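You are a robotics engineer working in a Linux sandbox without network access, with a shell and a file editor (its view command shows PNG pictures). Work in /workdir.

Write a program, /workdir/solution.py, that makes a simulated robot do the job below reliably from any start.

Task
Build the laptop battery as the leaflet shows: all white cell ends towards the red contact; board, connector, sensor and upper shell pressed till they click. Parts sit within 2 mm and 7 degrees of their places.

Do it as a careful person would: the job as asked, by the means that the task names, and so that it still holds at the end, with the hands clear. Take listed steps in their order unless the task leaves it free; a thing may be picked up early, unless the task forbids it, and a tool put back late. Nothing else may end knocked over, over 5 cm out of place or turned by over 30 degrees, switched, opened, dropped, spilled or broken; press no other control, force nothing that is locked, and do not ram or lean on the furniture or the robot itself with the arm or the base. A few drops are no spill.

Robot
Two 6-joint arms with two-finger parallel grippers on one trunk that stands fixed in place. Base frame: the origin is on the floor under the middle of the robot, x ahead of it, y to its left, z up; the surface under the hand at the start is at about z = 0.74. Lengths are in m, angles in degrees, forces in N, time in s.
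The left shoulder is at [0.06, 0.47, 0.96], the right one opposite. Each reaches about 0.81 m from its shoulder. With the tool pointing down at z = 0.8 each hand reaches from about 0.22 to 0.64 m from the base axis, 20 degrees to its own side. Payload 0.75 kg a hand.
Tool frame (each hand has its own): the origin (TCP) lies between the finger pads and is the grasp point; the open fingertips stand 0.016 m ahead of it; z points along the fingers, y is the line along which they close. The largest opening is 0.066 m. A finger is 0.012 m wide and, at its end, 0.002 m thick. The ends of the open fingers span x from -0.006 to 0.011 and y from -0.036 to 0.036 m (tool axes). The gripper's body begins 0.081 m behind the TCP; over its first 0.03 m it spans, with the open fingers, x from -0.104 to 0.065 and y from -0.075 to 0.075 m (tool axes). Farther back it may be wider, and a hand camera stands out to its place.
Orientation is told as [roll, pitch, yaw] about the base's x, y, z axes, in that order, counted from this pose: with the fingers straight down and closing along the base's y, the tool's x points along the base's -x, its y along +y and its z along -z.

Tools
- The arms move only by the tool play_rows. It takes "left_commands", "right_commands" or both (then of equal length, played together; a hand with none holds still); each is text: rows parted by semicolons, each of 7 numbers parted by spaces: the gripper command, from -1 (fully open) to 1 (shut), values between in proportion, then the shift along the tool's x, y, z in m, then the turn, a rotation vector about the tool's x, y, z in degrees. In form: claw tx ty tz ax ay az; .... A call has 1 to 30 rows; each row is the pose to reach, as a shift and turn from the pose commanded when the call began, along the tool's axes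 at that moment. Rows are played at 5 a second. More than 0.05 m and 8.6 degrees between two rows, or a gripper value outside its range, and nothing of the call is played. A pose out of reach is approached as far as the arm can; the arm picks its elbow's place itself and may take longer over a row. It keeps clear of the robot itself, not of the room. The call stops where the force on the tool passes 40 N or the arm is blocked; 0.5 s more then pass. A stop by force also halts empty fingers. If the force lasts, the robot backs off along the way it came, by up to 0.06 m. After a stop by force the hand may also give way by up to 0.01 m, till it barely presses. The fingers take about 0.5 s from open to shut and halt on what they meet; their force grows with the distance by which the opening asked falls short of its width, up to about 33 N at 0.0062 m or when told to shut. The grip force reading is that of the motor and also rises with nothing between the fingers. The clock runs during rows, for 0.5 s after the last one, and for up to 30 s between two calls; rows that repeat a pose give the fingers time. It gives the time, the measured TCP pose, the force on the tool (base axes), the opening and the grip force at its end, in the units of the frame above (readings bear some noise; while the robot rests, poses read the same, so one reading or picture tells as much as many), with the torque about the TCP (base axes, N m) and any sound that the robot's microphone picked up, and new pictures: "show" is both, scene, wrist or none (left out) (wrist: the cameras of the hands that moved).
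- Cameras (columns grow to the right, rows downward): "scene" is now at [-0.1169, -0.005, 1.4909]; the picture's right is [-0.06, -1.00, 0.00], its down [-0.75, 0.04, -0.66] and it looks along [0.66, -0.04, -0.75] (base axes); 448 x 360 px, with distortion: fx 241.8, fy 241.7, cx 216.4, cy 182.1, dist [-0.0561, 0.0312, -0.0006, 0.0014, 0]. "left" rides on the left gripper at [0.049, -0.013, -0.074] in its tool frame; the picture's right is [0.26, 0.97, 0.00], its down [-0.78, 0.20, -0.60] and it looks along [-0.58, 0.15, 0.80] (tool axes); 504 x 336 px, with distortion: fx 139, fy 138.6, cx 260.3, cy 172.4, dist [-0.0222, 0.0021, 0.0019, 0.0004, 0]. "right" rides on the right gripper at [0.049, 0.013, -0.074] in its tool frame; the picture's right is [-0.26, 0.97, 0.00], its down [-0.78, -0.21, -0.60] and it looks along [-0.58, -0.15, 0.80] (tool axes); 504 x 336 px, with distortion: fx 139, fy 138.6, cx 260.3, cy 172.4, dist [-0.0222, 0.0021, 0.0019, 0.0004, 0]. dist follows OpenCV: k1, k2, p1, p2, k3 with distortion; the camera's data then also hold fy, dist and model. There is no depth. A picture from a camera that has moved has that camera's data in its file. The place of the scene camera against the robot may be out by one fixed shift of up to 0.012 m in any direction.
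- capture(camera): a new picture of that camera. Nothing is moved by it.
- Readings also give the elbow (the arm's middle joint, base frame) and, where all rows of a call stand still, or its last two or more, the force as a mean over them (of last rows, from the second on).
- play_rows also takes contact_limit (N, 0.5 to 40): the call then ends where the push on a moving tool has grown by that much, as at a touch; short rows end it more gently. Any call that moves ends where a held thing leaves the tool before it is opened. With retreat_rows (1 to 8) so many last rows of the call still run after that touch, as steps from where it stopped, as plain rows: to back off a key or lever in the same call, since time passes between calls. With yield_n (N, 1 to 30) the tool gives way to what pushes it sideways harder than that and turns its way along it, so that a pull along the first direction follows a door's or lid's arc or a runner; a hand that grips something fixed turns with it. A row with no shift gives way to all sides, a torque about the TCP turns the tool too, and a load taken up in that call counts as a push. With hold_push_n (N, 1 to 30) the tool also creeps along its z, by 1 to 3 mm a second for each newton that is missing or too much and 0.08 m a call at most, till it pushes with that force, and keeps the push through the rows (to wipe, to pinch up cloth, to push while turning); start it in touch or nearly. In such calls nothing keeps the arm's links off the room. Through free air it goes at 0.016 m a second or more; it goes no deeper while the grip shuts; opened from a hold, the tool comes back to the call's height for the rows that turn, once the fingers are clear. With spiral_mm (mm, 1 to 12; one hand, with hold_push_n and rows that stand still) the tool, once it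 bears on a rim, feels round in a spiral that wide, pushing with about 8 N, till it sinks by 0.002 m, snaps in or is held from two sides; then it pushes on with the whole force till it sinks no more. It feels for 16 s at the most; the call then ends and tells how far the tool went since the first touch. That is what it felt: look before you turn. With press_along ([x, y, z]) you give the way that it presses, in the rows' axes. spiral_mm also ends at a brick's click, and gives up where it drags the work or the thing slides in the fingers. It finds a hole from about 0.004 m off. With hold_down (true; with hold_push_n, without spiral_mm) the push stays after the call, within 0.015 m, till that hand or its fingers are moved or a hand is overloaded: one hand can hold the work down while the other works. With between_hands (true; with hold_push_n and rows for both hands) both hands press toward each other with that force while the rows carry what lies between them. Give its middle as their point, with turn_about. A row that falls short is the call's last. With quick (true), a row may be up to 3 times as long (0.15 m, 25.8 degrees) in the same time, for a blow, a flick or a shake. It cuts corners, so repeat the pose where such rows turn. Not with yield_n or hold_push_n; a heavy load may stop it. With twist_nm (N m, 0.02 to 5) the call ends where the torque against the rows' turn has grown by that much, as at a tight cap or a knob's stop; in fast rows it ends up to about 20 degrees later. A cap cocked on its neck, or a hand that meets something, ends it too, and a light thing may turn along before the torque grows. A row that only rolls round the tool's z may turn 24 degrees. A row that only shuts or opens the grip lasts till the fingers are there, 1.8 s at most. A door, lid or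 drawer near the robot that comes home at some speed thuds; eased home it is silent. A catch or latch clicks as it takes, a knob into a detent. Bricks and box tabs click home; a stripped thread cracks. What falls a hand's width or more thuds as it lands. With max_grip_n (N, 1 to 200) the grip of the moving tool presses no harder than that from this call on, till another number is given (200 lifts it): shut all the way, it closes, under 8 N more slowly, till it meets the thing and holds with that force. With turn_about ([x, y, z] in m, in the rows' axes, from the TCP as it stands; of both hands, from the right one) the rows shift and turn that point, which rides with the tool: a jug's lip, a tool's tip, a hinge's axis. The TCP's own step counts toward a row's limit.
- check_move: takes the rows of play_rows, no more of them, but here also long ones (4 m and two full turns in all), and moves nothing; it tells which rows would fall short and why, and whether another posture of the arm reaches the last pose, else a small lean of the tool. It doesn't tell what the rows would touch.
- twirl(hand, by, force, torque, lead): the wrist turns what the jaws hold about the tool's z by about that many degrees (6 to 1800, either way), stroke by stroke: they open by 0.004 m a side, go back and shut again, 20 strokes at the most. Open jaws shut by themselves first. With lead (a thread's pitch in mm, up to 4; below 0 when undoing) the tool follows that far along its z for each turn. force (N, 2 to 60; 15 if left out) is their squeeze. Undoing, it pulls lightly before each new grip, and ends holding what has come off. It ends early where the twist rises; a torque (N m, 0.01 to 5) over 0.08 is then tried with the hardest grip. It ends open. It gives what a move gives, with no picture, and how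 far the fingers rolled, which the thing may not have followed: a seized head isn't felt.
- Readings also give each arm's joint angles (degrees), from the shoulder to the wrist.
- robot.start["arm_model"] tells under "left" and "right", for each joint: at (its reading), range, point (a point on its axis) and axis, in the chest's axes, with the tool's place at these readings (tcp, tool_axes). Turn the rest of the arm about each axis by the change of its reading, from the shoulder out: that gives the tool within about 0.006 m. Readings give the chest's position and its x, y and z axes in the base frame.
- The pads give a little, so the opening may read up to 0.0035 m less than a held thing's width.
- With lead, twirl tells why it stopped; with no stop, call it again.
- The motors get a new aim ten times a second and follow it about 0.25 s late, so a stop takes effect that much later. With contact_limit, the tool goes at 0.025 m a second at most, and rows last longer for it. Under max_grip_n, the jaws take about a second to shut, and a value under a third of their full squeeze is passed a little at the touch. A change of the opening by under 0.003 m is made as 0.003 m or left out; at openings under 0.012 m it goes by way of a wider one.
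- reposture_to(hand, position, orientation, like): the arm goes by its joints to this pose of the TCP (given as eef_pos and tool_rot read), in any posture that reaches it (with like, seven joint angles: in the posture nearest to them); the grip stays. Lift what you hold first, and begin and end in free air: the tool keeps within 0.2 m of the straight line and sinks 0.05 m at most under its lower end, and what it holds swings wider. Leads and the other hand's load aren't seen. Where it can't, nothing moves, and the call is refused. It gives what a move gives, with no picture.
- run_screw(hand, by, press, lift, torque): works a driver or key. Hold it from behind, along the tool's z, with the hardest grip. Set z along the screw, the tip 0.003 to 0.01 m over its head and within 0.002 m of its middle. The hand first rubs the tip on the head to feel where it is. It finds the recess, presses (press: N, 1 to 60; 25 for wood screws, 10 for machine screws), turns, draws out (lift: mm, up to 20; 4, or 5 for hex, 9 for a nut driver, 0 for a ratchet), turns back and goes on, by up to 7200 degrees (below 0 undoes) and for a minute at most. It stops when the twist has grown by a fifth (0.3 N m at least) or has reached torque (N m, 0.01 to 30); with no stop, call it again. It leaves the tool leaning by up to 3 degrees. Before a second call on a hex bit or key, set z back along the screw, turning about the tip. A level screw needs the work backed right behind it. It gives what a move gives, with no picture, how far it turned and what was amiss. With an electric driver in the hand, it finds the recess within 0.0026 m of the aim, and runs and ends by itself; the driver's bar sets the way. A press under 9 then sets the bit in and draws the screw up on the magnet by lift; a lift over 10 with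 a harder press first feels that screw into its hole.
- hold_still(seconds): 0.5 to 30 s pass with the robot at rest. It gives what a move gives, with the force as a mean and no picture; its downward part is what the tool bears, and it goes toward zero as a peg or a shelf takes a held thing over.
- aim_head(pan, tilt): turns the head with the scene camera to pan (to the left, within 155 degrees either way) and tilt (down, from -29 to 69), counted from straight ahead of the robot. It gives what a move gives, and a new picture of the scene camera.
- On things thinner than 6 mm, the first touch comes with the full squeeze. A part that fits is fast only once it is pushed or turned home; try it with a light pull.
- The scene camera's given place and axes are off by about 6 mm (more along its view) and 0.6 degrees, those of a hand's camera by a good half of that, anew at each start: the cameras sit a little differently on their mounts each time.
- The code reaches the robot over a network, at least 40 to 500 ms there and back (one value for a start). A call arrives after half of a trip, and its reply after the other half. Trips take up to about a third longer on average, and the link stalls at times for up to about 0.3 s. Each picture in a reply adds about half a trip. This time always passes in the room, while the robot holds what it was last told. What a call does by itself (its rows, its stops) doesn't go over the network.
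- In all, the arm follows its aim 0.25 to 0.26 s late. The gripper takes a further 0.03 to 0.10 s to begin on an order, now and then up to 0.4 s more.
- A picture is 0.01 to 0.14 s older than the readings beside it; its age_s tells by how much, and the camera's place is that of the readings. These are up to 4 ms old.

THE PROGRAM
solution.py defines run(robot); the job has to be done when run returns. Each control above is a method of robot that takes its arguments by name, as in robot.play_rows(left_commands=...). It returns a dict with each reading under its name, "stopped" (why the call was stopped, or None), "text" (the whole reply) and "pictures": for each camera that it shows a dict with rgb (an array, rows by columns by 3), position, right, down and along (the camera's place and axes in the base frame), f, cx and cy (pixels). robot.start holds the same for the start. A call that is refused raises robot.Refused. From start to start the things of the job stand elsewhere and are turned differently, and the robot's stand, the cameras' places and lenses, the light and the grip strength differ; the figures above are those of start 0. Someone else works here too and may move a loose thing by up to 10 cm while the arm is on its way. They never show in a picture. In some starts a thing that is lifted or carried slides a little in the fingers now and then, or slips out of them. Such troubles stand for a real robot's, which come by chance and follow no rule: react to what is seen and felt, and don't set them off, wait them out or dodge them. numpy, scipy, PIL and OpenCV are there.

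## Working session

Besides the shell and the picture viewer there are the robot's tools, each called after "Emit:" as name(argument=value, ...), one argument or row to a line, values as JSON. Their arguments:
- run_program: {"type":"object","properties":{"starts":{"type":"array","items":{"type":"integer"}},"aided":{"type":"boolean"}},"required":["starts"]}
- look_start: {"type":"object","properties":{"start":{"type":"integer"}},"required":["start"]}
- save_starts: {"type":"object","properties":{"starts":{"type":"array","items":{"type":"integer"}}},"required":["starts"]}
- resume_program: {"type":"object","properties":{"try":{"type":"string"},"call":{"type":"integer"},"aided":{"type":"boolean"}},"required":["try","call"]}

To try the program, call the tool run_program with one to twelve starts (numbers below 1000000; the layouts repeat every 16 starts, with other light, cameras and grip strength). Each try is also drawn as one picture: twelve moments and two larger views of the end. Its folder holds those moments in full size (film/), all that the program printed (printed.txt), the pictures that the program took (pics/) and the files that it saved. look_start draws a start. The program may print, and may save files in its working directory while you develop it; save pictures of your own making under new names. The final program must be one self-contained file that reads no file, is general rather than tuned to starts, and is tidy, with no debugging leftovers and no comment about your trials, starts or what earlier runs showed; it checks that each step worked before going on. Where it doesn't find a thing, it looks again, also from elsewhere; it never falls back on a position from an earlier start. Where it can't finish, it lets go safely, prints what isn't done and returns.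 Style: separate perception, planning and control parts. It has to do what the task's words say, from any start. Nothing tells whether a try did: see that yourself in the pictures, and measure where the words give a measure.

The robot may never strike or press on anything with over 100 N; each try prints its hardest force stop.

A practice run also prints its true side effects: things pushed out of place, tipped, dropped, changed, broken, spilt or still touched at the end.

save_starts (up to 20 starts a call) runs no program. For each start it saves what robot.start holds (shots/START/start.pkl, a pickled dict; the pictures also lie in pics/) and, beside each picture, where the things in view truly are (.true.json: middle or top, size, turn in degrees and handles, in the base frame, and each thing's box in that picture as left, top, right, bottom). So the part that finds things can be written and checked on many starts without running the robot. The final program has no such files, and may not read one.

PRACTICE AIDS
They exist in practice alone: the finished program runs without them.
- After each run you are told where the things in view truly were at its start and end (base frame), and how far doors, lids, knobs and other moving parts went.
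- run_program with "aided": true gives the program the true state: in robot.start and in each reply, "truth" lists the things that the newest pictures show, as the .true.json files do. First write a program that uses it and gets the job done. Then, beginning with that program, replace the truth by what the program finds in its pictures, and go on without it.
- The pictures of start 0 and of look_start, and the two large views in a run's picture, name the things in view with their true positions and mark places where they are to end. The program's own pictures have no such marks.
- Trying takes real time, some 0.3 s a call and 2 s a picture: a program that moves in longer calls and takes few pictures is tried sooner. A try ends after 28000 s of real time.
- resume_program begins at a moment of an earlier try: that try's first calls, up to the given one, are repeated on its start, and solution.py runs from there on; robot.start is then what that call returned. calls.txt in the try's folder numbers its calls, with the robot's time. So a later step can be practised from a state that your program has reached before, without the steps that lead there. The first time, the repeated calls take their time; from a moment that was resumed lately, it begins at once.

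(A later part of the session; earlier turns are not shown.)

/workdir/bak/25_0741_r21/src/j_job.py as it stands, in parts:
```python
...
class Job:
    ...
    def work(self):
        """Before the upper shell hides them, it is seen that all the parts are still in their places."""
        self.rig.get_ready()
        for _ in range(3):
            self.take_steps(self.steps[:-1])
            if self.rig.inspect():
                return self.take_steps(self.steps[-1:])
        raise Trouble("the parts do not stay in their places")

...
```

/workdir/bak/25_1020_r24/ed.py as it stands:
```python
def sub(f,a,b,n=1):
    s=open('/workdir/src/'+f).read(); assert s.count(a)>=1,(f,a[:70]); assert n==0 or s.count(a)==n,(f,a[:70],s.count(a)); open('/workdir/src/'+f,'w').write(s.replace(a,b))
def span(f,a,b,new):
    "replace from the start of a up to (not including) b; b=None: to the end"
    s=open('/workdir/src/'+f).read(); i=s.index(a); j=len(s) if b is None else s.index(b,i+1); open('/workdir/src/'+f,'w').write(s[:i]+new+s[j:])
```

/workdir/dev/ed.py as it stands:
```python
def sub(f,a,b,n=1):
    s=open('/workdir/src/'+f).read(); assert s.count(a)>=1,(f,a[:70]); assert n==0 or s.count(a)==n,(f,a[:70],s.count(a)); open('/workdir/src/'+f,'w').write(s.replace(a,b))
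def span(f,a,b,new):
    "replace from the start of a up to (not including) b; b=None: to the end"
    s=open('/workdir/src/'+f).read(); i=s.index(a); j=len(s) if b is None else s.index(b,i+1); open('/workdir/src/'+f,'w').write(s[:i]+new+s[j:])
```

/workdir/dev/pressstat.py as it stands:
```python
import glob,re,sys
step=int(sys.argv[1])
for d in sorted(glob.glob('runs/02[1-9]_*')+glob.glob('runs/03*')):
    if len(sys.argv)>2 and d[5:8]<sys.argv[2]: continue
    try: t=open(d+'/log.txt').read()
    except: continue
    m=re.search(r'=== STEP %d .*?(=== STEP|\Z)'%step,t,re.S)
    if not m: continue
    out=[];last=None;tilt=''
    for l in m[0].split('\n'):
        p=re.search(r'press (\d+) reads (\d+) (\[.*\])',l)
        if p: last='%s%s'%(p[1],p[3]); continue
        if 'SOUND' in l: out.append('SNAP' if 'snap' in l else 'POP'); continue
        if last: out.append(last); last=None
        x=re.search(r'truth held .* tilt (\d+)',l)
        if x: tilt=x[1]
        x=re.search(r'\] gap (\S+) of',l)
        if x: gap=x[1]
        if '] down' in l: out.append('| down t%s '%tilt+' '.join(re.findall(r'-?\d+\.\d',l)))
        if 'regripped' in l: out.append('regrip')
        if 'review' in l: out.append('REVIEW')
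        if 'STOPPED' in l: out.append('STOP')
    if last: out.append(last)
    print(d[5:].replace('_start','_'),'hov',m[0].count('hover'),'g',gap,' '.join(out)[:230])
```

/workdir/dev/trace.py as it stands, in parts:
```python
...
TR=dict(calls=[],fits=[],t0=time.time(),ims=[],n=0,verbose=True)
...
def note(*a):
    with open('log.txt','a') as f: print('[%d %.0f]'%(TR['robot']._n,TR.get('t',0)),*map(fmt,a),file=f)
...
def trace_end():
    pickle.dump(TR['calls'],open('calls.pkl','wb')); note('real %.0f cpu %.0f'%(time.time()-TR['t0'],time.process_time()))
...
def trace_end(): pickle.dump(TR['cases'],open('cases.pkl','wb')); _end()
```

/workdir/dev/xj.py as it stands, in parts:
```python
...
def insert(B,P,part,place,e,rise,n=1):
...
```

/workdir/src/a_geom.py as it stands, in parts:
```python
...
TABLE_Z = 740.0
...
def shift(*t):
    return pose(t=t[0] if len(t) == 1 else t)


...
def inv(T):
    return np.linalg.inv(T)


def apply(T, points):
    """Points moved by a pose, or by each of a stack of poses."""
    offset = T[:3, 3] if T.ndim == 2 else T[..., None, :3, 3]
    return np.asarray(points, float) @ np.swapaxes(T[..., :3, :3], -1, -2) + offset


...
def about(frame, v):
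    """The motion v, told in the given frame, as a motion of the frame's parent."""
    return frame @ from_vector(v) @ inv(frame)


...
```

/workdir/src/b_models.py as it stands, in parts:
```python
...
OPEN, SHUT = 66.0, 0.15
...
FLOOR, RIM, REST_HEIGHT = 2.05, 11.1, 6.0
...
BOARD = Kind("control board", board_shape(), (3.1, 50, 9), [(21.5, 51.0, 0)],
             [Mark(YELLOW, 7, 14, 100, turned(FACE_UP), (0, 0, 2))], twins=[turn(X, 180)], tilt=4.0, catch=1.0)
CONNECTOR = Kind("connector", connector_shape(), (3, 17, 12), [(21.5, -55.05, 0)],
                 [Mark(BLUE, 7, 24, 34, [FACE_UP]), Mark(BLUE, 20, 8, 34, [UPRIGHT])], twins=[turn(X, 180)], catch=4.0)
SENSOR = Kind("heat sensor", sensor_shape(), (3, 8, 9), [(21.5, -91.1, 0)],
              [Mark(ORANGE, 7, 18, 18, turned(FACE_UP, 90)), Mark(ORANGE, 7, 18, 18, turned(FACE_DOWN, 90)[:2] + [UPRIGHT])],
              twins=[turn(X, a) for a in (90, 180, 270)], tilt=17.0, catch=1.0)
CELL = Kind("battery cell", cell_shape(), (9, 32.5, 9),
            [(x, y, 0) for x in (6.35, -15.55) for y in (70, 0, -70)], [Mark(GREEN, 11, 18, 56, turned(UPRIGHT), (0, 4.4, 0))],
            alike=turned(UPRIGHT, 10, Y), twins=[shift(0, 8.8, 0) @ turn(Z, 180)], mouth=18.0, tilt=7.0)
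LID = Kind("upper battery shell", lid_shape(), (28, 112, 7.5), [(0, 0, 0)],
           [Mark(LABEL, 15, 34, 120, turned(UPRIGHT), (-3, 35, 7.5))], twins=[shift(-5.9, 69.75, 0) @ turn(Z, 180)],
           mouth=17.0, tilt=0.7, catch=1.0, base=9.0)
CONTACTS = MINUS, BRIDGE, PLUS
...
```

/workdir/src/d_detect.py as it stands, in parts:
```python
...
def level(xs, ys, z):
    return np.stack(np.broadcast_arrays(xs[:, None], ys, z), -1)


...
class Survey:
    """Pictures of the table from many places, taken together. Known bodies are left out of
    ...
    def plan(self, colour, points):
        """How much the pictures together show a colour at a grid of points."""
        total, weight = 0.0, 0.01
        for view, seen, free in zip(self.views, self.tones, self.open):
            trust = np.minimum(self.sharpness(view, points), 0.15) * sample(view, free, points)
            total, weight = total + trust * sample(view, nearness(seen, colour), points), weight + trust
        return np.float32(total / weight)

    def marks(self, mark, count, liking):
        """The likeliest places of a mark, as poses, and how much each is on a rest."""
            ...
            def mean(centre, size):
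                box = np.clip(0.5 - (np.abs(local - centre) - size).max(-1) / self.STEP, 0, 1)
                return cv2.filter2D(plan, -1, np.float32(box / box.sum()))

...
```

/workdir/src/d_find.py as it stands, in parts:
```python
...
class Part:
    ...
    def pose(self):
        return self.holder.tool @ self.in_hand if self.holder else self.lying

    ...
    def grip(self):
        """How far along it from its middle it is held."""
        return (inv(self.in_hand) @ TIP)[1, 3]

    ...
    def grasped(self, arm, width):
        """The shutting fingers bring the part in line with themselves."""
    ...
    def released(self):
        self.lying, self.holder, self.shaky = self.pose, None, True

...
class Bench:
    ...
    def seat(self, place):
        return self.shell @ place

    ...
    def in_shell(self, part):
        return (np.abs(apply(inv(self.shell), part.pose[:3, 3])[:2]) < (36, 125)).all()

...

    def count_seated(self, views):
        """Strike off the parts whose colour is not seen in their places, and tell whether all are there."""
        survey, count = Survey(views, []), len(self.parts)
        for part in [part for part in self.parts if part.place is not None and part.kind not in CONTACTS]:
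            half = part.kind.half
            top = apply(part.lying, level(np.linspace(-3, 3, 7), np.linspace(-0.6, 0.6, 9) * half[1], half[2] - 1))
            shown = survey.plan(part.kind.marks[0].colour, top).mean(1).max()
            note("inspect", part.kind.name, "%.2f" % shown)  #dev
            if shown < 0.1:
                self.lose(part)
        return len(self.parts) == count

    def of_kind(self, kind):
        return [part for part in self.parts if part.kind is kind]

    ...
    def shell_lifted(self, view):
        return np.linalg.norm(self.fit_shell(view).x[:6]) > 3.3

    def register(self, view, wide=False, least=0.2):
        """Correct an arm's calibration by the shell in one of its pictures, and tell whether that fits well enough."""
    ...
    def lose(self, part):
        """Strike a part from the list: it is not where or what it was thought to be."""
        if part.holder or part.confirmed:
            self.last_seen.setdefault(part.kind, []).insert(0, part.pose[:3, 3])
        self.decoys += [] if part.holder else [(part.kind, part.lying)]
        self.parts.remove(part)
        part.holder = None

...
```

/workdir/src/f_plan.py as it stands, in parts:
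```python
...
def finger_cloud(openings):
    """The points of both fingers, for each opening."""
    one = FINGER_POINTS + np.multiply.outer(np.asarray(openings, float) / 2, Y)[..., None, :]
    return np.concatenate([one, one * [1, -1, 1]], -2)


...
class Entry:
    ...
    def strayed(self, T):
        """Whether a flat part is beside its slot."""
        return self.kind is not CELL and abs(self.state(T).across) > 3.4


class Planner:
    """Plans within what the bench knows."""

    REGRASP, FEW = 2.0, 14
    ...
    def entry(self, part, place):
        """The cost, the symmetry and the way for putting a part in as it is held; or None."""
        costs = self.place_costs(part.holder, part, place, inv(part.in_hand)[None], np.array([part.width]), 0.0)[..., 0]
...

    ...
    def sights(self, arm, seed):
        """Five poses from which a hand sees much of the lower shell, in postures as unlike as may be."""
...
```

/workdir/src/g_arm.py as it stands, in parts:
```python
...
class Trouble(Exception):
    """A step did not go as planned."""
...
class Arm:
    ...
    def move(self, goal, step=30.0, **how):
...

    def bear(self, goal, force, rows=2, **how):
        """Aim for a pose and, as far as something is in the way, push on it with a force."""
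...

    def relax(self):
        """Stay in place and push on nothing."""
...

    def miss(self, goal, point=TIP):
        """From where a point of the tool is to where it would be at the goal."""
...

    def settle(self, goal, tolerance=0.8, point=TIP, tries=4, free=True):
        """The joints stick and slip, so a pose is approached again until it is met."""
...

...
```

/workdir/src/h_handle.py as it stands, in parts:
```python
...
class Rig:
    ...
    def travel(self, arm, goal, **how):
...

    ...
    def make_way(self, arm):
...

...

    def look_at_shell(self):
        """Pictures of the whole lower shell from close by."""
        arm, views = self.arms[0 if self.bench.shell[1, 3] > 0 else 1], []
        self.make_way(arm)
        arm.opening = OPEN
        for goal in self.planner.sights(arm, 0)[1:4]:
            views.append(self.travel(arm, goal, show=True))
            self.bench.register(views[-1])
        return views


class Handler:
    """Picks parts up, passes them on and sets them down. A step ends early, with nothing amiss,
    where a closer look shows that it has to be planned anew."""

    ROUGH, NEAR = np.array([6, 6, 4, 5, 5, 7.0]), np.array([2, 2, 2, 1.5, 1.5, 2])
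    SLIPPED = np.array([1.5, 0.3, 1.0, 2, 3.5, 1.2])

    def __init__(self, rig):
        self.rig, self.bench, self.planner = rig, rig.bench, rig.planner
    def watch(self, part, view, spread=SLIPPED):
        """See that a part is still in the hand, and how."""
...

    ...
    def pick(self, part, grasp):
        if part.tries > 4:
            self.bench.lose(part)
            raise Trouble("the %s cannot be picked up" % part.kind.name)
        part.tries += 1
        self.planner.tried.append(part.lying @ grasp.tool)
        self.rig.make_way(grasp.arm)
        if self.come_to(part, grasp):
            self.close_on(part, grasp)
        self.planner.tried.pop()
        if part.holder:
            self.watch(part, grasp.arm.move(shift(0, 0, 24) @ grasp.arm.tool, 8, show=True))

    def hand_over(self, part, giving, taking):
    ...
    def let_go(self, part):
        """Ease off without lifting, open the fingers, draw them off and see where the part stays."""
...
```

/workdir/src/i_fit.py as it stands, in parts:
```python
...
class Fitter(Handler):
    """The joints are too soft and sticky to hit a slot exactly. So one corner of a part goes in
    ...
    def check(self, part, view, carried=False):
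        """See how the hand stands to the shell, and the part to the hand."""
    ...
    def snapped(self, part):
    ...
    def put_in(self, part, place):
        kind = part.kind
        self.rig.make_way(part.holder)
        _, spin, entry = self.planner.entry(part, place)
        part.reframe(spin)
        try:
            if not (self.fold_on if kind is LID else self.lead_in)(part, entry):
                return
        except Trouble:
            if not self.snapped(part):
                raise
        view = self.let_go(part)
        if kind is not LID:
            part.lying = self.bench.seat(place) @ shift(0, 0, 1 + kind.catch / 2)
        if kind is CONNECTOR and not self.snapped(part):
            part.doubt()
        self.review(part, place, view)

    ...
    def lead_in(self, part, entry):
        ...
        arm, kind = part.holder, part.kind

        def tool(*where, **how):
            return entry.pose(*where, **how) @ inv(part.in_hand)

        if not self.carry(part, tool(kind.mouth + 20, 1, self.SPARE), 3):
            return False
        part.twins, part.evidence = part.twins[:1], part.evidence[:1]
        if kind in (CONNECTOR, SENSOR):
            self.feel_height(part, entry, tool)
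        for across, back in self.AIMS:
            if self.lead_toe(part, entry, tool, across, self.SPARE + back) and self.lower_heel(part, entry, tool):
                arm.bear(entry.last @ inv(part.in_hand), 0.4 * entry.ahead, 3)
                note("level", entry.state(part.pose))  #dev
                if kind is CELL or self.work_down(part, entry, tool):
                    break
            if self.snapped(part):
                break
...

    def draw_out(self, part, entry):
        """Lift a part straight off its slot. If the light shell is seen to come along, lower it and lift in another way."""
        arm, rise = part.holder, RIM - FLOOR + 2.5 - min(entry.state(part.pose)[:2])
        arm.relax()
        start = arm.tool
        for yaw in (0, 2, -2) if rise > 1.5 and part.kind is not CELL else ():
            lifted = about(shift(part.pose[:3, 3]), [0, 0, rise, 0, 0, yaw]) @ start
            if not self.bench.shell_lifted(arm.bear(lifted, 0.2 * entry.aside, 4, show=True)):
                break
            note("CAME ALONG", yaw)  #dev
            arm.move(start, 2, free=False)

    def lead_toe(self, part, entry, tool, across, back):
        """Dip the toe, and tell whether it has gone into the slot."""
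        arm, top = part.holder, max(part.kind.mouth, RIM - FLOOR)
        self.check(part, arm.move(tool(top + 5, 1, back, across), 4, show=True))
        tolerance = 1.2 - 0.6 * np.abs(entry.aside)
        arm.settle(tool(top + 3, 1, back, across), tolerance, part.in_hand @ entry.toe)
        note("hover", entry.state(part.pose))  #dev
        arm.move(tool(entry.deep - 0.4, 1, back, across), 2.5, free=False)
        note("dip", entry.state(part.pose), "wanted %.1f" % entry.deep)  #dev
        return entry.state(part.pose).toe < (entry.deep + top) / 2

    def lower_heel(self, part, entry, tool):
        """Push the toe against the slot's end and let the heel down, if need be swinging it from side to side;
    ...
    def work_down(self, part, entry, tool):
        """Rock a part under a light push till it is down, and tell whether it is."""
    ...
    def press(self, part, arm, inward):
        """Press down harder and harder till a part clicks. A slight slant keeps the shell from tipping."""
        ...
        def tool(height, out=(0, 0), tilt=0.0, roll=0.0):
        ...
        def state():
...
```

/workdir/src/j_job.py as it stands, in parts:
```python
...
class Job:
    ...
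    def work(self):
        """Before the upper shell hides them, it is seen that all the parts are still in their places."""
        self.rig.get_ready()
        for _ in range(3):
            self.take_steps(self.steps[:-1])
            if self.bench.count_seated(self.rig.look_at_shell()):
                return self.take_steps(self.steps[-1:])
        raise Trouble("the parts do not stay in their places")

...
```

```bash
cd /workdir && ls runs | tail -14 && sed -n '/STEP 5/,/STEP 6/p' runs/024_start145/log.txt | grep -v "fit .* shell\|truth\|pins\|window" | cut -c1-220 | head -120; python3 dev/pressstat.py 5 22 | tail -40
```

```text
023_start146
023_start155
024_start133
024_start134
024_start135
024_start136
024_start140
024_start141
024_start142
024_start143
024_start144
024_start145
024_start162
024_start171
[241 499] === STEP 5 connector cpu 90
[241 499] plan connector 4.7 (right,False) (left,True) [300.0 -180.0 743.0]
[243 511]  fit 134 lying connector agr 0.40 len 332 [1.0 -1.1 0.1 -0.8 0.0 1.9] share 0.45 [-12.8 0.0]
[243 511]  fit 135 lying connector agr 0.40 len 333 [1.0 -1.1 0.0 -0.5 0.1 2.1] share 0.46 [-12.7 0.0]
[243 511] plan connector 4.0 (right,False) (left,True) [301.0 -181.1 743.0]
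[244 515]  fit 136 lying connector agr 0.51 len 175 [-0.9 -0.8 0.7 -1.4 1.7 -0.2] share 0.79 [0.0 -12.7]
[244 515]  fit 137 lying connector agr 0.51 len 173 [-0.7 -0.7 0.1 -0.2 0.2 -0.2] share 0.79 [0.0 -12.7]
[245 517]  fit 138 lying connector agr 0.48 len 386 [0.1 -0.2 0.5 -0.8 0.7 -0.1] share 0.59 [0.0 -12.7]
[245 517]  fit 139 lying connector agr 0.48 len 384 [0.2 -0.1 0.4 -0.5 0.4 -0.1] share 0.59 [0.0 -12.7]
[250 523] at the grasp right [1.1 -0.4 0.0]
[251 524] gap 32.8 of 34.0
[252 526]  fit 140 held connector agr 0.40 len 223 [-1.5 -0.1 0.4 -0.0 1.2 -0.2] share 0.61 [0.0 -12.7]
[252 526] plan connector 3.5 (right,False) (left,True) [302.9 -180.6 766.8]
[253 531]  fit 141 held connector agr 0.34 len 221 [-0.1 0.0 0.3 -0.1 1.7 -0.0] share 0.83 [0.0 -12.7]
[256 540]  fit 142 offered connector agr 0.51 len 404 [0.5 -0.3 0.6 0.3 0.7 0.0] share 0.76 [0.0 -22.0]
[257 542]  fit 143 offered connector agr 0.47 len 779 [-0.2 0.1 0.2 -0.5 0.3 0.1] share 0.68 [0.0 -32.7]
[259 545] at the grasp left [-0.2 0.1 0.6]
[260 547] gap 5.5 of 6.0
[264 556]  fit 144 held connector agr 0.34 len 166 [0.2 0.2 -0.2 -0.2 -0.2 0.3] share 0.32 [0.0 -44.2]
[264 556] plan connector 1.0 (left,False) [368.6 -17.7 829.6]
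[265 560]  fit 146 held connector agr 0.18 len 166 [-0.0 -0.1 -0.1 1.4 0.6 0.4] share -0.22 [0.0 -55.6]
[266 562]  fit 148 held connector agr 0.15 len 166 [0.1 0.0 -0.2 -0.6 0.5 0.3] share -0.01 [0.0]
[271 569] felt toe 7.7 heel 7.7 back 3.9 across -3.2 error -1.3
[274 573]  fit 150 held connector agr 0.18 len 167 [0.0 -0.1 0.1 0.5 -0.4 0.1] share -0.19 [0.0]
[278 577] hover toe 9.6 heel 15.4 back 1.5 across -0.0
[279 579] dip toe 5.0 heel 11.1 back 0.9 across 1.4 wanted 2.2
[280 580] slide toe 4.2 heel 10.0 back -0.8 across 0.3
[281 581] heel toe 9.4 heel 11.3 back -0.4 across 5.9
[282 583] slide toe 9.0 heel 14.8 back -0.5 across 5.6
[285 588]  fit 153 held connector agr 0.17 len 166 [0.0 -0.0 -0.0 -0.6 0.2 0.2] share -0.35 [0.0]
[286 589] hover toe 12.6 heel 18.5 back 3.4 across -0.4
[287 591] dip toe 8.2 heel 14.2 back 4.6 across 0.2 wanted 2.2
[290 596]  fit 156 held connector agr 0.20 len 164 [-0.1 -0.0 -0.1 -0.5 -2.2 0.1] share -0.36 [0.0]
[291 598] hover toe 11.6 heel 17.4 back 2.5 across 0.3
[292 599] dip toe 8.8 heel 15.2 back 6.3 across 5.7 wanted 2.2
[295 604]  fit 159 held connector agr 0.18 len 163 [0.0 -0.1 0.0 0.5 -0.3 0.0] share -0.28 [0.0]
[299 609] hover toe 11.2 heel 16.9 back 2.8 across -0.8
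[300 611] dip toe 6.6 heel 12.7 back 4.6 across -0.1 wanted 2.2
[303 615]  fit 162 held connector agr 0.15 len 163 [0.1 -0.0 -0.1 -0.2 -1.5 0.3] share -0.62 [0.0]
[307 620] hover toe 15.6 heel 21.8 back 7.8 across 2.4
[308 622] dip toe 6.7 heel 12.8 back 5.4 across 0.0 wanted 2.2
[311 626]  fit 165 held connector agr 0.17 len 159 [-0.1 -0.1 -0.1 -0.6 -1.4 -0.1] share -0.39 [0.0]
[314 630] hover toe 11.0 heel 16.8 back 3.5 across 1.3
[315 632] dip toe 4.9 heel 10.9 back 3.0 across 1.4 wanted 2.2
[316 633] slide toe 5.4 heel 11.4 back 0.9 across -0.3
[317 634] heel toe 4.9 heel 6.9 back 1.1 across -0.1
[318 636] slide toe 5.4 heel 11.2 back 0.9 across -0.1
[319 637] heel toe 6.3 heel 7.9 back -2.4 across 1.3
[320 638] heel toe 6.3 heel 7.8 back -2.5 across 1.0
[321 639] heel toe 6.2 heel 7.8 back -2.4 across 2.0
[322 640] slide toe 6.3 heel 11.7 back -2.3 across 1.6
[323 642] heel toe 6.3 heel 7.6 back -4.3 across 1.8
[324 643] heel toe 6.3 heel 7.3 back -4.2 across 1.3
[325 644] heel toe 6.3 heel 7.5 back -4.1 across 1.8
[326 645] level toe 5.9 heel 5.7 back -1.8 across 1.6
[327 647]  fit 167 held connector agr 0.18 len 139 [0.1 -0.0 -0.2 -0.2 0.0 0.0] share -0.52 [0.0]
[327 647] down toe 5.1 heel 5.2 back -1.1 across 0.8
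[327 647] rise -0.3
[328 649] press 6 reads 21 [-0.3 0.0 -0.2]
[329 650] press 8 reads 21 [-0.9 0.4 -0.2]
[330 650] press 10 reads 19 [-1.4 0.7 -0.4]
[331 652] press 12 reads 16 [-1.7 0.5 -0.7]
[332 652] press 14 reads 19 [-2.0 0.5 -0.8]
[333 653] press 16 reads 30 [-2.1 -0.2 -1.9]
[334 654] press 18 reads 19 [-2.2 -0.2 -1.8]
[335 656] press 20 reads 37 [-2.1 0.0 -1.9]
[335 656] rise 1.2
[341 663] regripped gap 5.2 [-0.4 0.4 -2.2]
[342 664] press 6 reads 17 [-0.0 0.3 -0.1]
[343 665] press 8 reads 23 [-0.0 0.4 -0.1]
[344 666] press 10 reads 25 [0.0 0.5 0.0]
[345 667] press 12 reads 15 [0.0 0.6 0.1]
[346 668] press 14 reads 27 [-0.1 0.7 0.1]
[347 669] press 16 reads 27 [-0.1 0.8 -0.0]
[348 670] press 18 reads 22 [-0.0 0.9 0.1]
[349 671] press 20 reads 23 [-0.1 0.9 0.1]
[350 672] press 22 reads 38 [0.0 1.0 0.0]
[354 677]  fit 169 lying connector agr 0.35 len 110 [-0.1 -0.3 1.2 0.6 -0.2 0.4] share 0.13 [0.0 -10.7]
[354 677] review connector [0.0 -0.3 4.1 -0.2 -0.3 4.4] True
[356 687]  fit 171 lying connector agr 0.26 len 131 [-0.1 0.9 -0.3 0.1 0.2 0.9] share 0.20 [0.0 -8.8]
[359 692] press 6 reads 14 [-2.4 -0.3 -1.0]
[360 693] press 8 reads 12 [-2.6 -0.2 -1.1]
[361 694] press 10 reads 15 [-2.7 -0.2 -1.2]
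[362 695] press 12 reads 16 [-3.0 -0.1 -1.3]
[363 696] press 14 reads 18 [-3.1 0.0 -1.1]
[364 696] press 16 reads 21 [-3.0 0.0 -1.2]
[365 698] press 18 reads 21 [-3.1 0.2 -1.2]
[366 698] press 20 reads 31 [-3.1 0.3 -1.2]
[367 699] press 22 reads 33 [-3.2 0.4 -1.3]
[368 700] press 24 reads 29 [-3.3 0.4 -1.2]
[369 701] press 26 reads 30 [-3.7 0.4 -1.2]
[372 705]  fit 173 lying connector agr 0.28 len 114 [-0.1 0.2 0.1 0.4 -0.3 1.0] share 0.25 [0.0 -9.5]
[372 705] review connector [0.4 0.8 1.7 -0.9 0.7 2.3] True
[373 708]  fit 175 lying connector agr 0.30 len 127 [0.0 -0.1 0.1 0.1 -0.1 0.5] share 0.27 [0.0 -9.1]
[376 712] press 6 reads 10 [-2.8 -0.1 -0.5]
[377 713] press 8 reads 14 [-3.5 0.1 -0.5]
[378 714] press 10 reads 15 [-3.5 0.1 -0.6]
[379 715] press 12 reads 21 [-3.3 0.2 -0.7]
[380 716] press 14 reads 19 [-3.5 0.2 -0.6]
[381 717] press 16 reads 20 [-3.6 0.5 -0.8]
[382 718] press 18 reads 22 [-4.7 0.4 -0.5]
[383 719] press 20 reads 23 [-4.7 0.5 -0.6]
[384 720] press 22 reads 27 [-5.9 0.7 -0.9]
[385 721] press 24 reads 32 [-5.7 0.8 -1.0]
[386 722] press 26 reads 35 [-5.8 0.9 -1.1]
[389 726]  fit 177 lying connector agr 0.30 len 112 [-0.0 -0.0 0.7 0.4 0.1 0.4] share 0.31 [0.0 -8.1]
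[389 726] review connector [0.7 0.7 1.3 -1.2 0.6 2.2] True
[390 728]  fit 179 lying connector agr 0.29 len 120 [-0.0 -0.1 0.1 0.0 -0.1 0.0] share 0.23 [0.0 -4.7]
[396 736] press 6 reads 15 [-1.9 0.3 -0.4]
[397 736] press 8 reads 15 [-2.6 0.3 -0.4]
[398 738] press 10 reads 17 [-2.8 0.4 -0.5]
[399 738] press 12 reads 20 [-2.9 0.5 -0.5]
[400 739] press 14 reads 24 [-3.0 0.5 -0.6]
[401 740] press 16 reads 24 [-3.1 0.6 -0.6]
[402 741] press 18 reads 23 [-3.1 0.7 -0.6]
[403 742] press 20 reads 23 [-5.4 0.8 -0.6]
[404 743] press 22 reads 25 [-5.5 0.9 -0.8]
[405 744] press 24 reads 33 [-5.5 1.0 -0.8]
[406 745] press 26 reads 30 [-5.4 0.9 -0.8]
[409 749]  fit 181 lying connector agr 0.32 len 118 [-0.1 -0.2 0.9 0.1 0.3 -0.0] share 0.24 [0.0 -3.4]
```

```bash
cd /workdir && grep -c "CAME" runs/02[0-4]_*/log.txt | grep -v ":0"; python3 dev/pressstat.py 5 022 | tail -40; sed -n 1,60p src/a_geom.py
```

```text
022_113 hov 31 g 0.0 | down t12 2.8 5.6 0.3 2.3 | down t7 17.3 16.9 -15.5 -15.3 | down t5 16.3 15.9 -21.2 -19.5 | down t4 18.4 17.9 -25.1 -21.1 | down t3 6.5 8.4 -4.1 9.2 | down t3 6.9 8.7 2.0 4.6 | down t5 20.0 18.8 -13.4 -12.2 | down t5 22.8 21.4 -1
022_116 hov 5 g 5.2 | down t1 11.1 11.2 -4.9 6.3 | down t3 0.2 -0.2 -4.3 9.3 26[0.4 1.1 -1.3] 26[0.1 0.7 -0.5] REVIEW | down t10 5.0 6.0 -2.4 0.5 | down t11 4.7 5.0 -2.8 0.5 26[-3.5 5.0 -3.6] 26[0.0 -0.2 -1.2] REVIEW 26[-2.2 0.1 -0.1] REVIEW 26[-0.7 
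022_117 hov 2 g 5.4 | down t3 5.3 5.8 -0.3 0.2 SNAP | down t1 1.3 1.2 -0.1 0.4
022_130 hov 2 g 5.3 | down t5 3.9 3.1 0.9 -0.5 SNAP 22[-2.3 -1.7 -4.8]
022_131 hov 1 g 5.3 | down t2 3.8 4.2 -0.4 0.4 SNAP 8[-1.3 0.4 -3.5]
022_137 hov 1 g 5.2 SNAP | down t1 1.3 1.6 -0.0 -0.0
022_138 hov 1 g 5.6 | down t1 5.5 5.4 0.4 0.6 | down t1 3.7 3.6 1.0 0.6 regrip SNAP 10[-4.0 -1.1 -6.4]
023_119 hov 1 g 5.2 | down t1 4.5 4.3 1.1 0.5 SNAP 22[-1.6 3.6 -6.1]
023_120 hov 1 g 5.3 | down t3 3.5 4.2 0.1 0.3 26[-2.1 -1.4 -3.3] 26[0.3 -0.5 -1.3] REVIEW SNAP 16[-5.9 0.9 -7.1]
023_124 hov 1 g 5.2 | down t2 3.6 4.3 0.3 0.1 SNAP 10[-1.3 0.0 -3.5]
023_125 hov 1 g 5.3 | down t3 4.0 5.2 -0.2 0.1 SNAP 8[-1.6 -0.4 -2.3]
023_126 hov 1 g 5.3 | down t1 4.9 4.3 -0.7 0.5 SNAP 8[-1.2 0.2 -3.6]
023_127 hov 1 g 5.6 | down t0 4.4 4.1 -0.5 0.2 SNAP 8[-1.0 -1.5 -4.6]
023_128 hov 3 g 5.3 | down t2 4.1 3.9 0.7 0.3 SNAP 14[-2.1 -0.4 -4.5]
023_129 hov 1 g 5.5 | down t2 4.0 4.6 -0.3 0.3 SNAP 10[-1.3 1.2 -3.8]
023_132 hov 1 g 5.2 | down t1 2.9 3.1 -0.0 -0.2 SNAP 10[-2.2 0.4 -3.4]
023_146 hov 1 g 5.2 | down t1 4.3 4.4 -0.4 -0.0 SNAP 10[-1.4 -0.2 -3.6]
023_155 hov 3 g 5.1 | down t5 6.2 5.9 -1.8 0.9 | down t8 5.1 4.4 -0.7 0.8 20[-2.6 -0.6 -0.8] STOP | down t4 3.8 3.8 -0.5 0.1 24[-1.8 5.8 -8.0] 22[-0.1 0.6 -0.5] REVIEW SNAP 6[-3.8 -1.0 -2.3]
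024_133 hov 1 g 5.4 | down t2 4.8 5.1 -0.3 0.1 SNAP 10[-1.6 -0.0 -4.0]
024_134 hov 1 g 5.3 | down t0 2.1 2.6 0.3 0.2 SNAP 6[-1.0 0.8 -2.8]
024_135 hov 3 g 5.4 | down t16 2.1 1.1 0.9 0.5 22[-1.6 -0.6 -0.2] 20[-0.4 -0.2 -0.1] REVIEW 26[-3.2 -0.2 -0.7] REVIEW 26[-3.9 -0.1 -0.7] REVIEW 26[-3.3 -0.5 -0.6] REVIEW | down t2 4.1 4.1 -0.8 0.5 SNAP 10[-1.9 -0.9 -3.6]
024_136 hov 1 g 5.5 | down t3 3.3 4.4 0.2 0.1 SNAP 14[-1.5 -0.4 -3.2]
024_140 hov 2 g 5.2 | down t1 3.5 4.3 1.5 0.3 SNAP 12[-2.2 -0.9 -4.3]
024_141 hov 3 g 5.3 | down t1 4.3 4.5 0.4 0.0 SNAP 12[-2.2 -0.7 -4.4]
024_142 hov 1 g 5.3 | down t1 4.7 4.6 -0.2 0.3 SNAP 10[-1.4 0.5 -4.3]
024_143 hov 1 g 5.3 | down t1 3.9 4.0 -0.3 0.6 SNAP 6[-1.1 0.3 -2.1]
024_144 hov 2 g 5.5 | down t1 3.2 3.8 0.4 0.2 SNAP 10[-1.4 -0.4 -3.2]
024_145 hov 18 g 5.2 | down t10 5.1 5.2 -1.1 0.8 20[-2.1 0.0 -1.9] regrip 22[0.0 1.0 0.0] REVIEW 26[-3.7 0.4 -1.2] REVIEW 26[-5.8 0.9 -1.1] REVIEW 26[-5.4 0.9 -0.8] REVIEW | down t3 4.0 5.0 -0.3 0.2 24[-1.5 -3.9 -5.8] 24[-0.1 -0.8 -1.6] STOP | down t1
024_162 hov 1 g 5.5 | down t1 3.8 4.2 0.4 0.0 SNAP 10[-1.4 -0.4 -3.1]
024_171 hov 5 g 5.3 | down t1 2.9 2.8 0.3 0.1 SNAP 6[-1.4 -0.7 -3.0]
import collections
import copy
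import functools
import itertools
import re

import cv2
import numpy as np
from scipy import sparse
from scipy.sparse.linalg import splu
from scipy.spatial import ConvexHull
from scipy.spatial.transform import Rotation

# ======================================================================================
# Geometry. Lengths are in mm, angles in degrees, poses are 4 x 4 matrices.
# ======================================================================================

X, Y, Z = np.eye(3)
TABLE_Z = 740.0


def unit(v):
    return np.asarray(v, float) / np.linalg.norm(v)


def pose(R=np.eye(3), t=(0, 0, 0)):
    T = np.eye(4)
    T[:3, :3], T[:3, 3] = R, t
    return T


def shift(*t):
    return pose(t=t[0] if len(t) == 1 else t)


def turn(axis, angle=1.0):
    return pose(cv2.Rodrigues(np.radians(np.asarray(axis, float) * angle))[0])


def inv(T):
    return np.linalg.inv(T)


def apply(T, points):
    """Points moved by a pose, or by each of a stack of poses."""
    offset = T[:3, 3] if T.ndim == 2 else T[..., None, :3, 3]
    return np.asarray(points, float) @ np.swapaxes(T[..., :3, :3], -1, -2) + offset


def from_vector(v):
    """The pose for a shift and a rotation vector."""
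    return shift(v[:3]) @ turn(v[3:])


def to_vector(T):
    return np.r_[T[:3, 3], Rotation.from_matrix(T[:3, :3]).as_rotvec(degrees=True)]


def about(frame, v):
    """The motion v, told in the given frame, as a motion of the frame's parent."""
```

```bash
cd /workdir && python3 - <<'E'
import sys; sys.path.insert(0,'dev')
from ed import *

# inspection from several sides
span('d_find.py', '    def count_seated(self, views):', '    def of_kind(self, kind):', '''    def unseen(self, parts, views):
        """Those of some seated parts whose colour does not show in their places."""
        def shown(part):
            half = part.kind.half
            top = apply(part.lying, level(np.linspace(-3, 3, 7), np.linspace(-0.6, 0.6, 9) * half[1], half[2] - 1))
            return survey.plan(part.kind.marks[0].colour, top).mean(1).max()

        survey = Survey(views, [])
        note("inspect", [(part.kind.name[:7], round(shown(part), 2)) for part in parts])  #dev
        return [part for part in parts if shown(part) < 0.1]

''')
span('h_handle.py', '    def look_at_shell(self):', 'class Handler:', '''    def look_at_shell(self, count=0):
        """Pictures of the lower shell from close by; the hands take turns at it, the nearer one first."""
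        arm, views = self.arms[(count + int(self.bench.shell[1, 3] < 0)) % 2], []
        self.make_way(arm)
        arm.opening = OPEN
        for goal in self.planner.sights(arm, count)[1:4]:
            views.append(self.travel(arm, goal, show=True))
            self.bench.register(views[-1])
        return views

    def inspect(self):
        """Strike off the seated parts that are not to be seen from any side, and tell whether all are there."""
        missing = [part for part in self.bench.parts if part.place is not None and part.kind not in CONTACTS]
        for count in range(4):
            missing = missing and self.bench.unseen(missing, self.look_at_shell(count))
        for part in missing:
            self.bench.lose(part)
        return not missing


''')
sub('j_job.py', 'if self.bench.count_seated(self.rig.look_at_shell()):', 'if self.rig.inspect():')

# lifting out of the shell
sub('h_handle.py', '''        if part.holder:
            self.watch(part, grasp.arm.move(shift(0, 0, 24) @ grasp.arm.tool, 8, show=True))
''', '''        if part.holder and self.bench.in_shell(part) and not self.draw_out(part, 10):
            self.let_go(part)
            raise Trouble("the %s is stuck in the lower shell" % part.kind.name)
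        if part.holder:
            self.watch(part, grasp.arm.move(shift(0, 0, 24) @ grasp.arm.tool, 8, show=True))

    def draw_out(self, part, rise):
        """Lift a part straight off the light lower shell. If that is seen to come along, lower it and
        lift in another way. False if the part does not come free."""
        arm, shell = part.holder, self.bench.shell
        arm.relax()
        start, middle = arm.tool, pose(shell[:3, :3], part.pose[:3, 3])
        if rise < 1.5 or part.kind in (CELL, LID):
            return True
        for pitch, yaw in (0, 0), (0, 2), (0, -2), (6, 0), (-6, 0):
            lifted = about(middle, [0, 0, rise, pitch, 0, yaw]) @ start
            if not self.bench.shell_lifted(arm.bear(lifted, 0.2 * shell[:3, 0], 4, show=True)):
                return True
            note("CAME ALONG", pitch, yaw)  #dev
            arm.move(start, 2, free=False)
        return False
''')
span('i_fit.py', '    def draw_out(self, part, entry):', '    def lead_toe(', '')

sub('i_fit.py', '''            if not self.snapped(part):
                raise
''', '''            sunk = not part.dropped and max(entry.state(part.pose)[:2]) < kind.mouth - 1 and not entry.strayed(part.pose)
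            if not (self.snapped(part) or sunk and kind not in (CELL, LID)):
                raise
''')

span('i_fit.py', '        if kind in (CONNECTOR, SENSOR):\n            self.feel_height', '    def lead_toe(', '''        for count, (across, back) in enumerate(self.AIMS):
            if kind is CONNECTOR or kind is SENSOR and not count:
                self.feel_height(part, entry, tool, count > 0)
            if self.lead_toe(part, entry, tool, across, self.SPARE + back) and self.lower_heel(part, entry, tool):
                arm.bear(entry.last @ inv(part.in_hand), 0.4 * entry.ahead, 3)
                note("level", entry.state(part.pose))  #dev
                if kind is CELL or self.work_down(part, entry, tool):
                    break
            if self.snapped(part) or not self.draw_out(part, RIM - FLOOR + 2.5 - min(entry.state(part.pose)[:2])):
                break
        else:
            self.planner.tried.append(arm.tool)
            raise Trouble("the %s does not find its slot" % kind.name)
        for room in 3.5, 5.0:
            if kind.catch and not self.snapped(part) and abs(part.grip) < 20:
                self.grip_anew(part, entry, room)
                self.press(part, arm, -self.bench.shell[:3, 0])
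        return True

    def grip_anew(self, part, entry, room):
        """Shift the fingers on a part that stands in its slot, so that they press on its middle and stay
        clear of the rim as it goes home."""
        arm, tips = part.holder, apply(entry.seat @ inv(part.in_hand), finger_cloud(part.width))
        rise, along = max(TABLE_Z + RIM + room - tips[:, 2].min(), 0), 0 if part.kind is BOARD else -part.grip
        note("rise %.1f along %.1f" % (rise, along))  #dev
        if rise > 1 or abs(along) > 3.5:
            arm.relax()
            part.released()
            arm.grip(part.width + 5)
            goal = shift(rise * Z + along * entry.seat[:3, 1]) @ arm.tool
            arm.move(goal, 4, free=False)
            arm.settle(goal, (1.5, 1.5, 0.7), tries=2, free=False)
            arm.grip(0, 5)
            note("regripped gap %.1f" % arm.gap, arm.miss(goal))  #dev
            part.grasped(arm, part.width)

    def feel_height(self, part, entry, tool, firmly):
        """Stand a part on the wall beside its slot, clear of the contacts: that tells how far out the hand's
        height is. Pushed firmly, a part that has turned in the fingers comes level again."""
        arm, wall = part.holder, RIM - FLOOR
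        beside = dict(across=-4.2, back=3.0 * entry.end * (1 if part.kind is CONNECTOR else -1))
        self.check(part, arm.move(tool(wall + 6, **beside), 4, show=True))
        arm.settle(tool(wall + 3.5, **beside), 0.9)
        arm.move(tool(wall - 5, **beside), 2.5, free=False)
        for force in (5, 8, 3) if firmly else ():
            arm.bear(tool(wall, **beside), -force * Z)
            note("levelling", force, entry.state(part.pose))  #dev
        error = np.mean(entry.state(part.pose)[:2]) - wall
        note("felt", entry.state(part.pose), "error %.1f" % error)  #dev
        arm.relax()
        arm.move(shift(0, 0, 4) @ arm.tool, 2, free=False)
        if abs(error) < 3.8:
            entry.seat = shift(error * Z) @ entry.seat

''')
sub('i_fit.py', '''        start = arm.tool
        for force in range(6, 27 if part.kind.catch else 9, 2):
''', '''        start, most = arm.tool, 8 if not part.kind.catch else 18 if part.holder and part.kind is CONNECTOR else 26
        for force in range(6, most + 1, 2):
''')
E
grep -n "draw_out\|grip_higher\|grip_anew\|count_seated\|look_at_shell" src/*.py dev/*.py; cat dev/trace.py | head -120
```

```text
src/h_handle.py:88:    def look_at_shell(self, count=0):
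src/h_handle.py:102:            missing = missing and self.bench.unseen(missing, self.look_at_shell(count))
src/h_handle.py:188:        if part.holder and self.bench.in_shell(part) and not self.draw_out(part, 10):
src/h_handle.py:194:    def draw_out(self, part, rise):
src/i_fit.py:64:            if self.snapped(part) or not self.draw_out(part, RIM - FLOOR + 2.5 - min(entry.state(part.pose)[:2])):
src/i_fit.py:71:                self.grip_anew(part, entry, room)
src/i_fit.py:75:    def grip_anew(self, part, entry, room):
src/i_fit.py:173:            seen = bench.locate(part, self.rig.look_at_shell(), self.ROUGH)
import pickle, time, os
np.set_printoptions(suppress=True,linewidth=220,precision=2)
TR=dict(calls=[],fits=[],t0=time.time(),ims=[],n=0,verbose=True)
def trace_call(arm,free):
    TR['calls'].append((arm.side,arm.chain.inverse(arm.command),arm.q.copy(),arm.way.copy(),free,arm.reply['t'],np.r_[arm.reply[arm.side+'_wrist_force'],arm.reply[arm.side+'_wrist_torque']],arm.gap,arm.opening))
    TR['t']=arm.reply['t']
    txt=[l for l in arm.reply['text'].split('\n') if any(k in l for k in('sound','click','thud','crack','heard'))]
    if txt: note('SOUND',txt)
    if arm.reply['stopped']: note('STOPPED',str(arm.reply['stopped'])[:160].replace('\n',' '))
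    if 'out of reach' in arm.reply['text']: note('SHORT',[l[:170] for l in arm.reply['text'].split('\n') if 'out of reach' in l])
    if truth_of(arm.reply): TR['truth']=truth_of(arm.reply)
def fmt(a):
    if hasattr(a,'_fields'): return ' '.join('%s %.1f'%x for x in zip(a._fields,a))
    if isinstance(a,np.ndarray): return '['+' '.join('%.1f'%x for x in a.ravel())+']'
    if isinstance(a,list) and a and isinstance(a[0],tuple): return ' '.join('('+','.join(str(x) if not isinstance(x,(float,np.floating)) else '%g'%round(float(x),2) for x in t)+')' for t in a)
    return str(a)
def note(*a):
    with open('log.txt','a') as f: print('[%d %.0f]'%(TR['robot']._n,TR.get('t',0)),*map(fmt,a),file=f)
def trace_start(job):
    TR['robot']=job.rig.robot; TR['job']=job
    if 'dev_start' in globals(): dev_start(job)
def state_of(job):
    B=job.bench
    return dict(n=TR['robot']._n,shell=B.shell,play=B.play,clutter=B.clutter.__dict__,
        parts=[dict(p.__dict__,kind=KINDS.index(p.kind),holder=None,place=None if p.place is None else [q is p.place for q in p.kind.places].index(True)) for p in B.parts],
        arms=[dict(cal=(a.calibration.x,a.calibration.P,a.calibration.q),lag=(a.lag.x,a.lag.P),mount=a.mount,gain=a.gain,way=a.way,opening=a.opening,command=a.command) for a in job.rig.arms])
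def trace_step(job,kind,place):
    k=[p is place for _,p in job.steps].index(True); note('=== STEP',k,kind.name,'cpu %.0f'%time.process_time())
    os.makedirs('st',exist_ok=True); pickle.dump(state_of(job),open('st/%d.pkl'%k,'wb'))
def picture_of(view,bodies,others=(),label='',size=330,focus=None):
    o=Outline(view,bodies,others,400)
    px=o.locate(o.edges(bodies))[0] if len(o.edge) else np.array([[0,0],[view.width,view.height]])
    lo,hi=px.min(0)-10,px.max(0)+10
    if focus is not None: lo,hi=focus[:2],focus[2:]
    c,h=(np.add(lo,hi))/2,max(np.subtract(hi,lo).max()/2,35); z=size/(2*h)
    M=np.array([[-z,0,size/2+z*c[0]],[0,-z,size/2+z*c[1]]])
    im=cv2.warpAffine(view.rgb.clip(0,255).astype(np.uint8)[:,:,::-1],M,(size,size),flags=cv2.INTER_CUBIC)
    im=((im/255.)**.7*255).astype(np.uint8)
    for u,v in px@M[:,:2].T+M[:,2]:
        if 0<=u<size-1 and 0<=v<size-1: im[int(v+.5),int(u+.5)]=(255,0,255)
    cv2.putText(im,label,(3,13),0,.42,(0,255,255),1)
    return im
def keep_image(im):
    os.makedirs('fit',exist_ok=True); cv2.imwrite('fit/%03d.jpg'%TR['n'],im,[cv2.IMWRITE_JPEG_QUALITY,92]); TR['n']+=1
def trace_fit(tag,fit,*more):
    if not TR['verbose']: return
    view,place,others=fit.sights[-1]
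    note(' fit',TR['n'],tag,'agr %.2f len %d'%(fit.agreement,fit.length),fit.x[:6],*more)
    keep_image(picture_of(view,place(fit.x),others,'%d %s %.2f'%(TR['n'],tag,fit.agreement)))
def trace_end():
    pickle.dump(TR['calls'],open('calls.pkl','wb')); note('real %.0f cpu %.0f'%(time.time()-TR['t0'],time.process_time()))
def truth_of(o):
    t=o.get('truth',[]); return t['things'] if isinstance(t,dict) else t
def truth_pose(t):
    T=shift(np.array(t['centre'])*1000); n=t['name']
    if 'contact' in n: return T@turn(Z,t['yaw'])
    if n in('control board','connector','heat sensor'): return T@turn(Z,t['yaw']+270)@turn(Y,t['tilt'])
    return T@turn(Z,t['yaw']+90)@turn(X,0)
LIMIT,STEP_LIMIT=3200,600
class Enough(BaseException): pass
def trace_view(view): view.n=TR['robot']._n; view.truth=truth_of(view.arm.reply); view.side=view.arm.side; view.gain=view.arm.gain
def trace_move(job):
    if TR.get('t',0)>LIMIT or TR.get('t',0)-TR['t_step']>STEP_LIMIT: note('OUT OF TIME'); trace_end(); raise Enough
_step=trace_step
def trace_step(job,kind,place): TR['t_step']=TR.get('t',0); _step(job,kind,place)
_run=run
def run(robot):
    try: _run(robot)
    except Enough: print('out of time')
TR['cases']=[]
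def true_frame(B):
    y=min((-90,-40,10,60,110,160),key=lambda y:abs(y-B.shell[1,3])); x=min((448,498),key=lambda x:abs(x-B.shell[0,3]))
    return B.shell@shift(-x,-y,-740)
def trace_case(B,part,views,spread,bodies,tag,T,seen):
    start=bodies(np.zeros(len(spread)),UPRIGHT)[0][1]; v=views[-1]; F=true_frame(B); true=None
    ts=[t for t in v.truth if t['name']==part.kind.name]
    if ts:
        t=min(ts,key=lambda t:np.linalg.norm(apply(F,np.array(t['centre'])*1000)-start[:3,3])); c=apply(F,np.array(t['centre'])*1000)
        true=dict(t,at=c); d=T[:3,3]-c
        note('   truth',tag,'err',d,'tool',d@v.tool[:3,:3],'start off %.1f'%np.linalg.norm(start[:3,3]-c),'tilt',t['tilt'],'' if seen else 'UNSEEN')
    TR['cases'].append(dict(fit=TR['n']-1,tag=tag,kind=KINDS.index(part.kind),start=start,T=T,seen=seen,spread=np.array(spread),true=true,F=F,shell=B.shell,twins=part.twins,
        in_hand=part.in_hand,holder_gap=part.holder.gap if part.holder else None,others=[(KINDS.index(p.kind),p.pose) for p in B.parts if p is not part],
        views=[dict(n=w.n,side=w.side,pose=w.pose,tool=w.tool,gap=w.gap,gain=w.gain,q=w.q) for w in views]))
_end=trace_end
def trace_end(): pickle.dump(TR['cases'],open('cases.pkl','wb')); _end()
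```

```bash
cd /workdir && python3 - <<'E'
import sys; sys.path.insert(0,'dev')
from ed import *
sub('i_fit.py', '''            sunk = not part.dropped and max(entry.state(part.pose)[:2]) < kind.mouth - 1 and not entry.strayed(part.pose)
            if not (self.snapped(part) or sunk and kind not in (CELL, LID)):
                raise
''', '''            if not part.holder or not (self.snapped(part) or entry.sunk(part.pose) and not part.dropped):
                raise
''')
sub('f_plan.py', '''        return self.kind is not CELL and abs(self.state(T).across) > 3.4
''', '''        return self.kind is not CELL and abs(self.state(T).across) > 3.4

    def sunk(self, T):
        """Whether both ends of a flat part are in its slot."""
        return self.kind not in (CELL, LID) and max(self.state(T)[:2]) < self.kind.mouth - 1 and not self.strayed(T)
''')
E
ls dev; cat dev/build; cat dev/resume.py 2>/dev/null | head -50
```

```text
arm1.pkl
arm1.py
arm2.pkl
arm2.py
arm3.py
at.py
ba0.pkl
ba0.py
base.py
bloom1.py
board1.py
build
cases.py
cell1.py
cell2.py
cell3.py
cellfit.py
connfit.py
connstat.py
det1.py
e1.py
e2.py
e3.py
e4.py
e5.py
e6.py
e7.py
e8.py
ed.py
ex.py
fing0.py
fing1.pkl
fing1.py
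fits.py
fl.py
full.py
ident.py
ident2.py
kin0.py
lib.py
look.py
minus1.py
mont.py
mount0.pkl
nest1.py
parts1.py
plan1.py
plancmp.py
pres1.py
pres2.py
pres3.py
pres4.py
pressstat.py
py
reach1.py
recal.py
resurvey.py
revs.py
roll1.py
save
seenstat.py
sens1.py
shell1.pkl
shell2.pkl
shell3.py
shell4.pkl
shell4.py
shellfit.py
shellfit2.py
sl.py
slip1.py
steps.py
stiff.py
stops.py
sv0.pkl
sv1.pkl
t.py
t118.py
t2.py
t_86.py
t_body.py
t_calls.py
t_carve.py
t_cl.py
t_cl2.py
t_cnt.py
t_depth.py
t_kit.py
t_kit2.py
t_lid.py
t_lid2.py
t_pull.py
t_rel.py
t_side.py
t_sv.py
t_things.py
tilt1.py
tilt2.py
trace.py
trunk.py
trunk2.py
whole.py
xj.py
z1.py
#!/bin/bash
cd /workdir; cat src/a_*.py src/[b-z]_*.py dev/trace.py "$@" > solution.py; python3 -m py_compile solution.py
```

```bash
cd /workdir && cat > dev/x_conn.py <<'E'
_lead_toe=Fitter.lead_toe
def lead_toe(self,part,entry,tool,across,back):
    TR['k']=TR.get('k',0)+(part.kind is CONNECTOR)
    if part.kind is CONNECTOR and TR['k']<=2:
        note('INJECT')
        _lead_toe(self,part,entry,tool,across+(0 if TR['k']==1 else 3),-4)
        part.holder.bear(part.holder.tool,-6*Z)
        return False
    return _lead_toe(self,part,entry,tool,across,back)
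Fitter.lead_toe=lead_toe
_ts=trace_step
def trace_step(job,kind,place):
    if kind is SENSOR: trace_end(); raise Enough
    _ts(job,kind,place)
E
dev/save r25; dev/build dev/x_conn.py && echo ok
```

```text
ok
```

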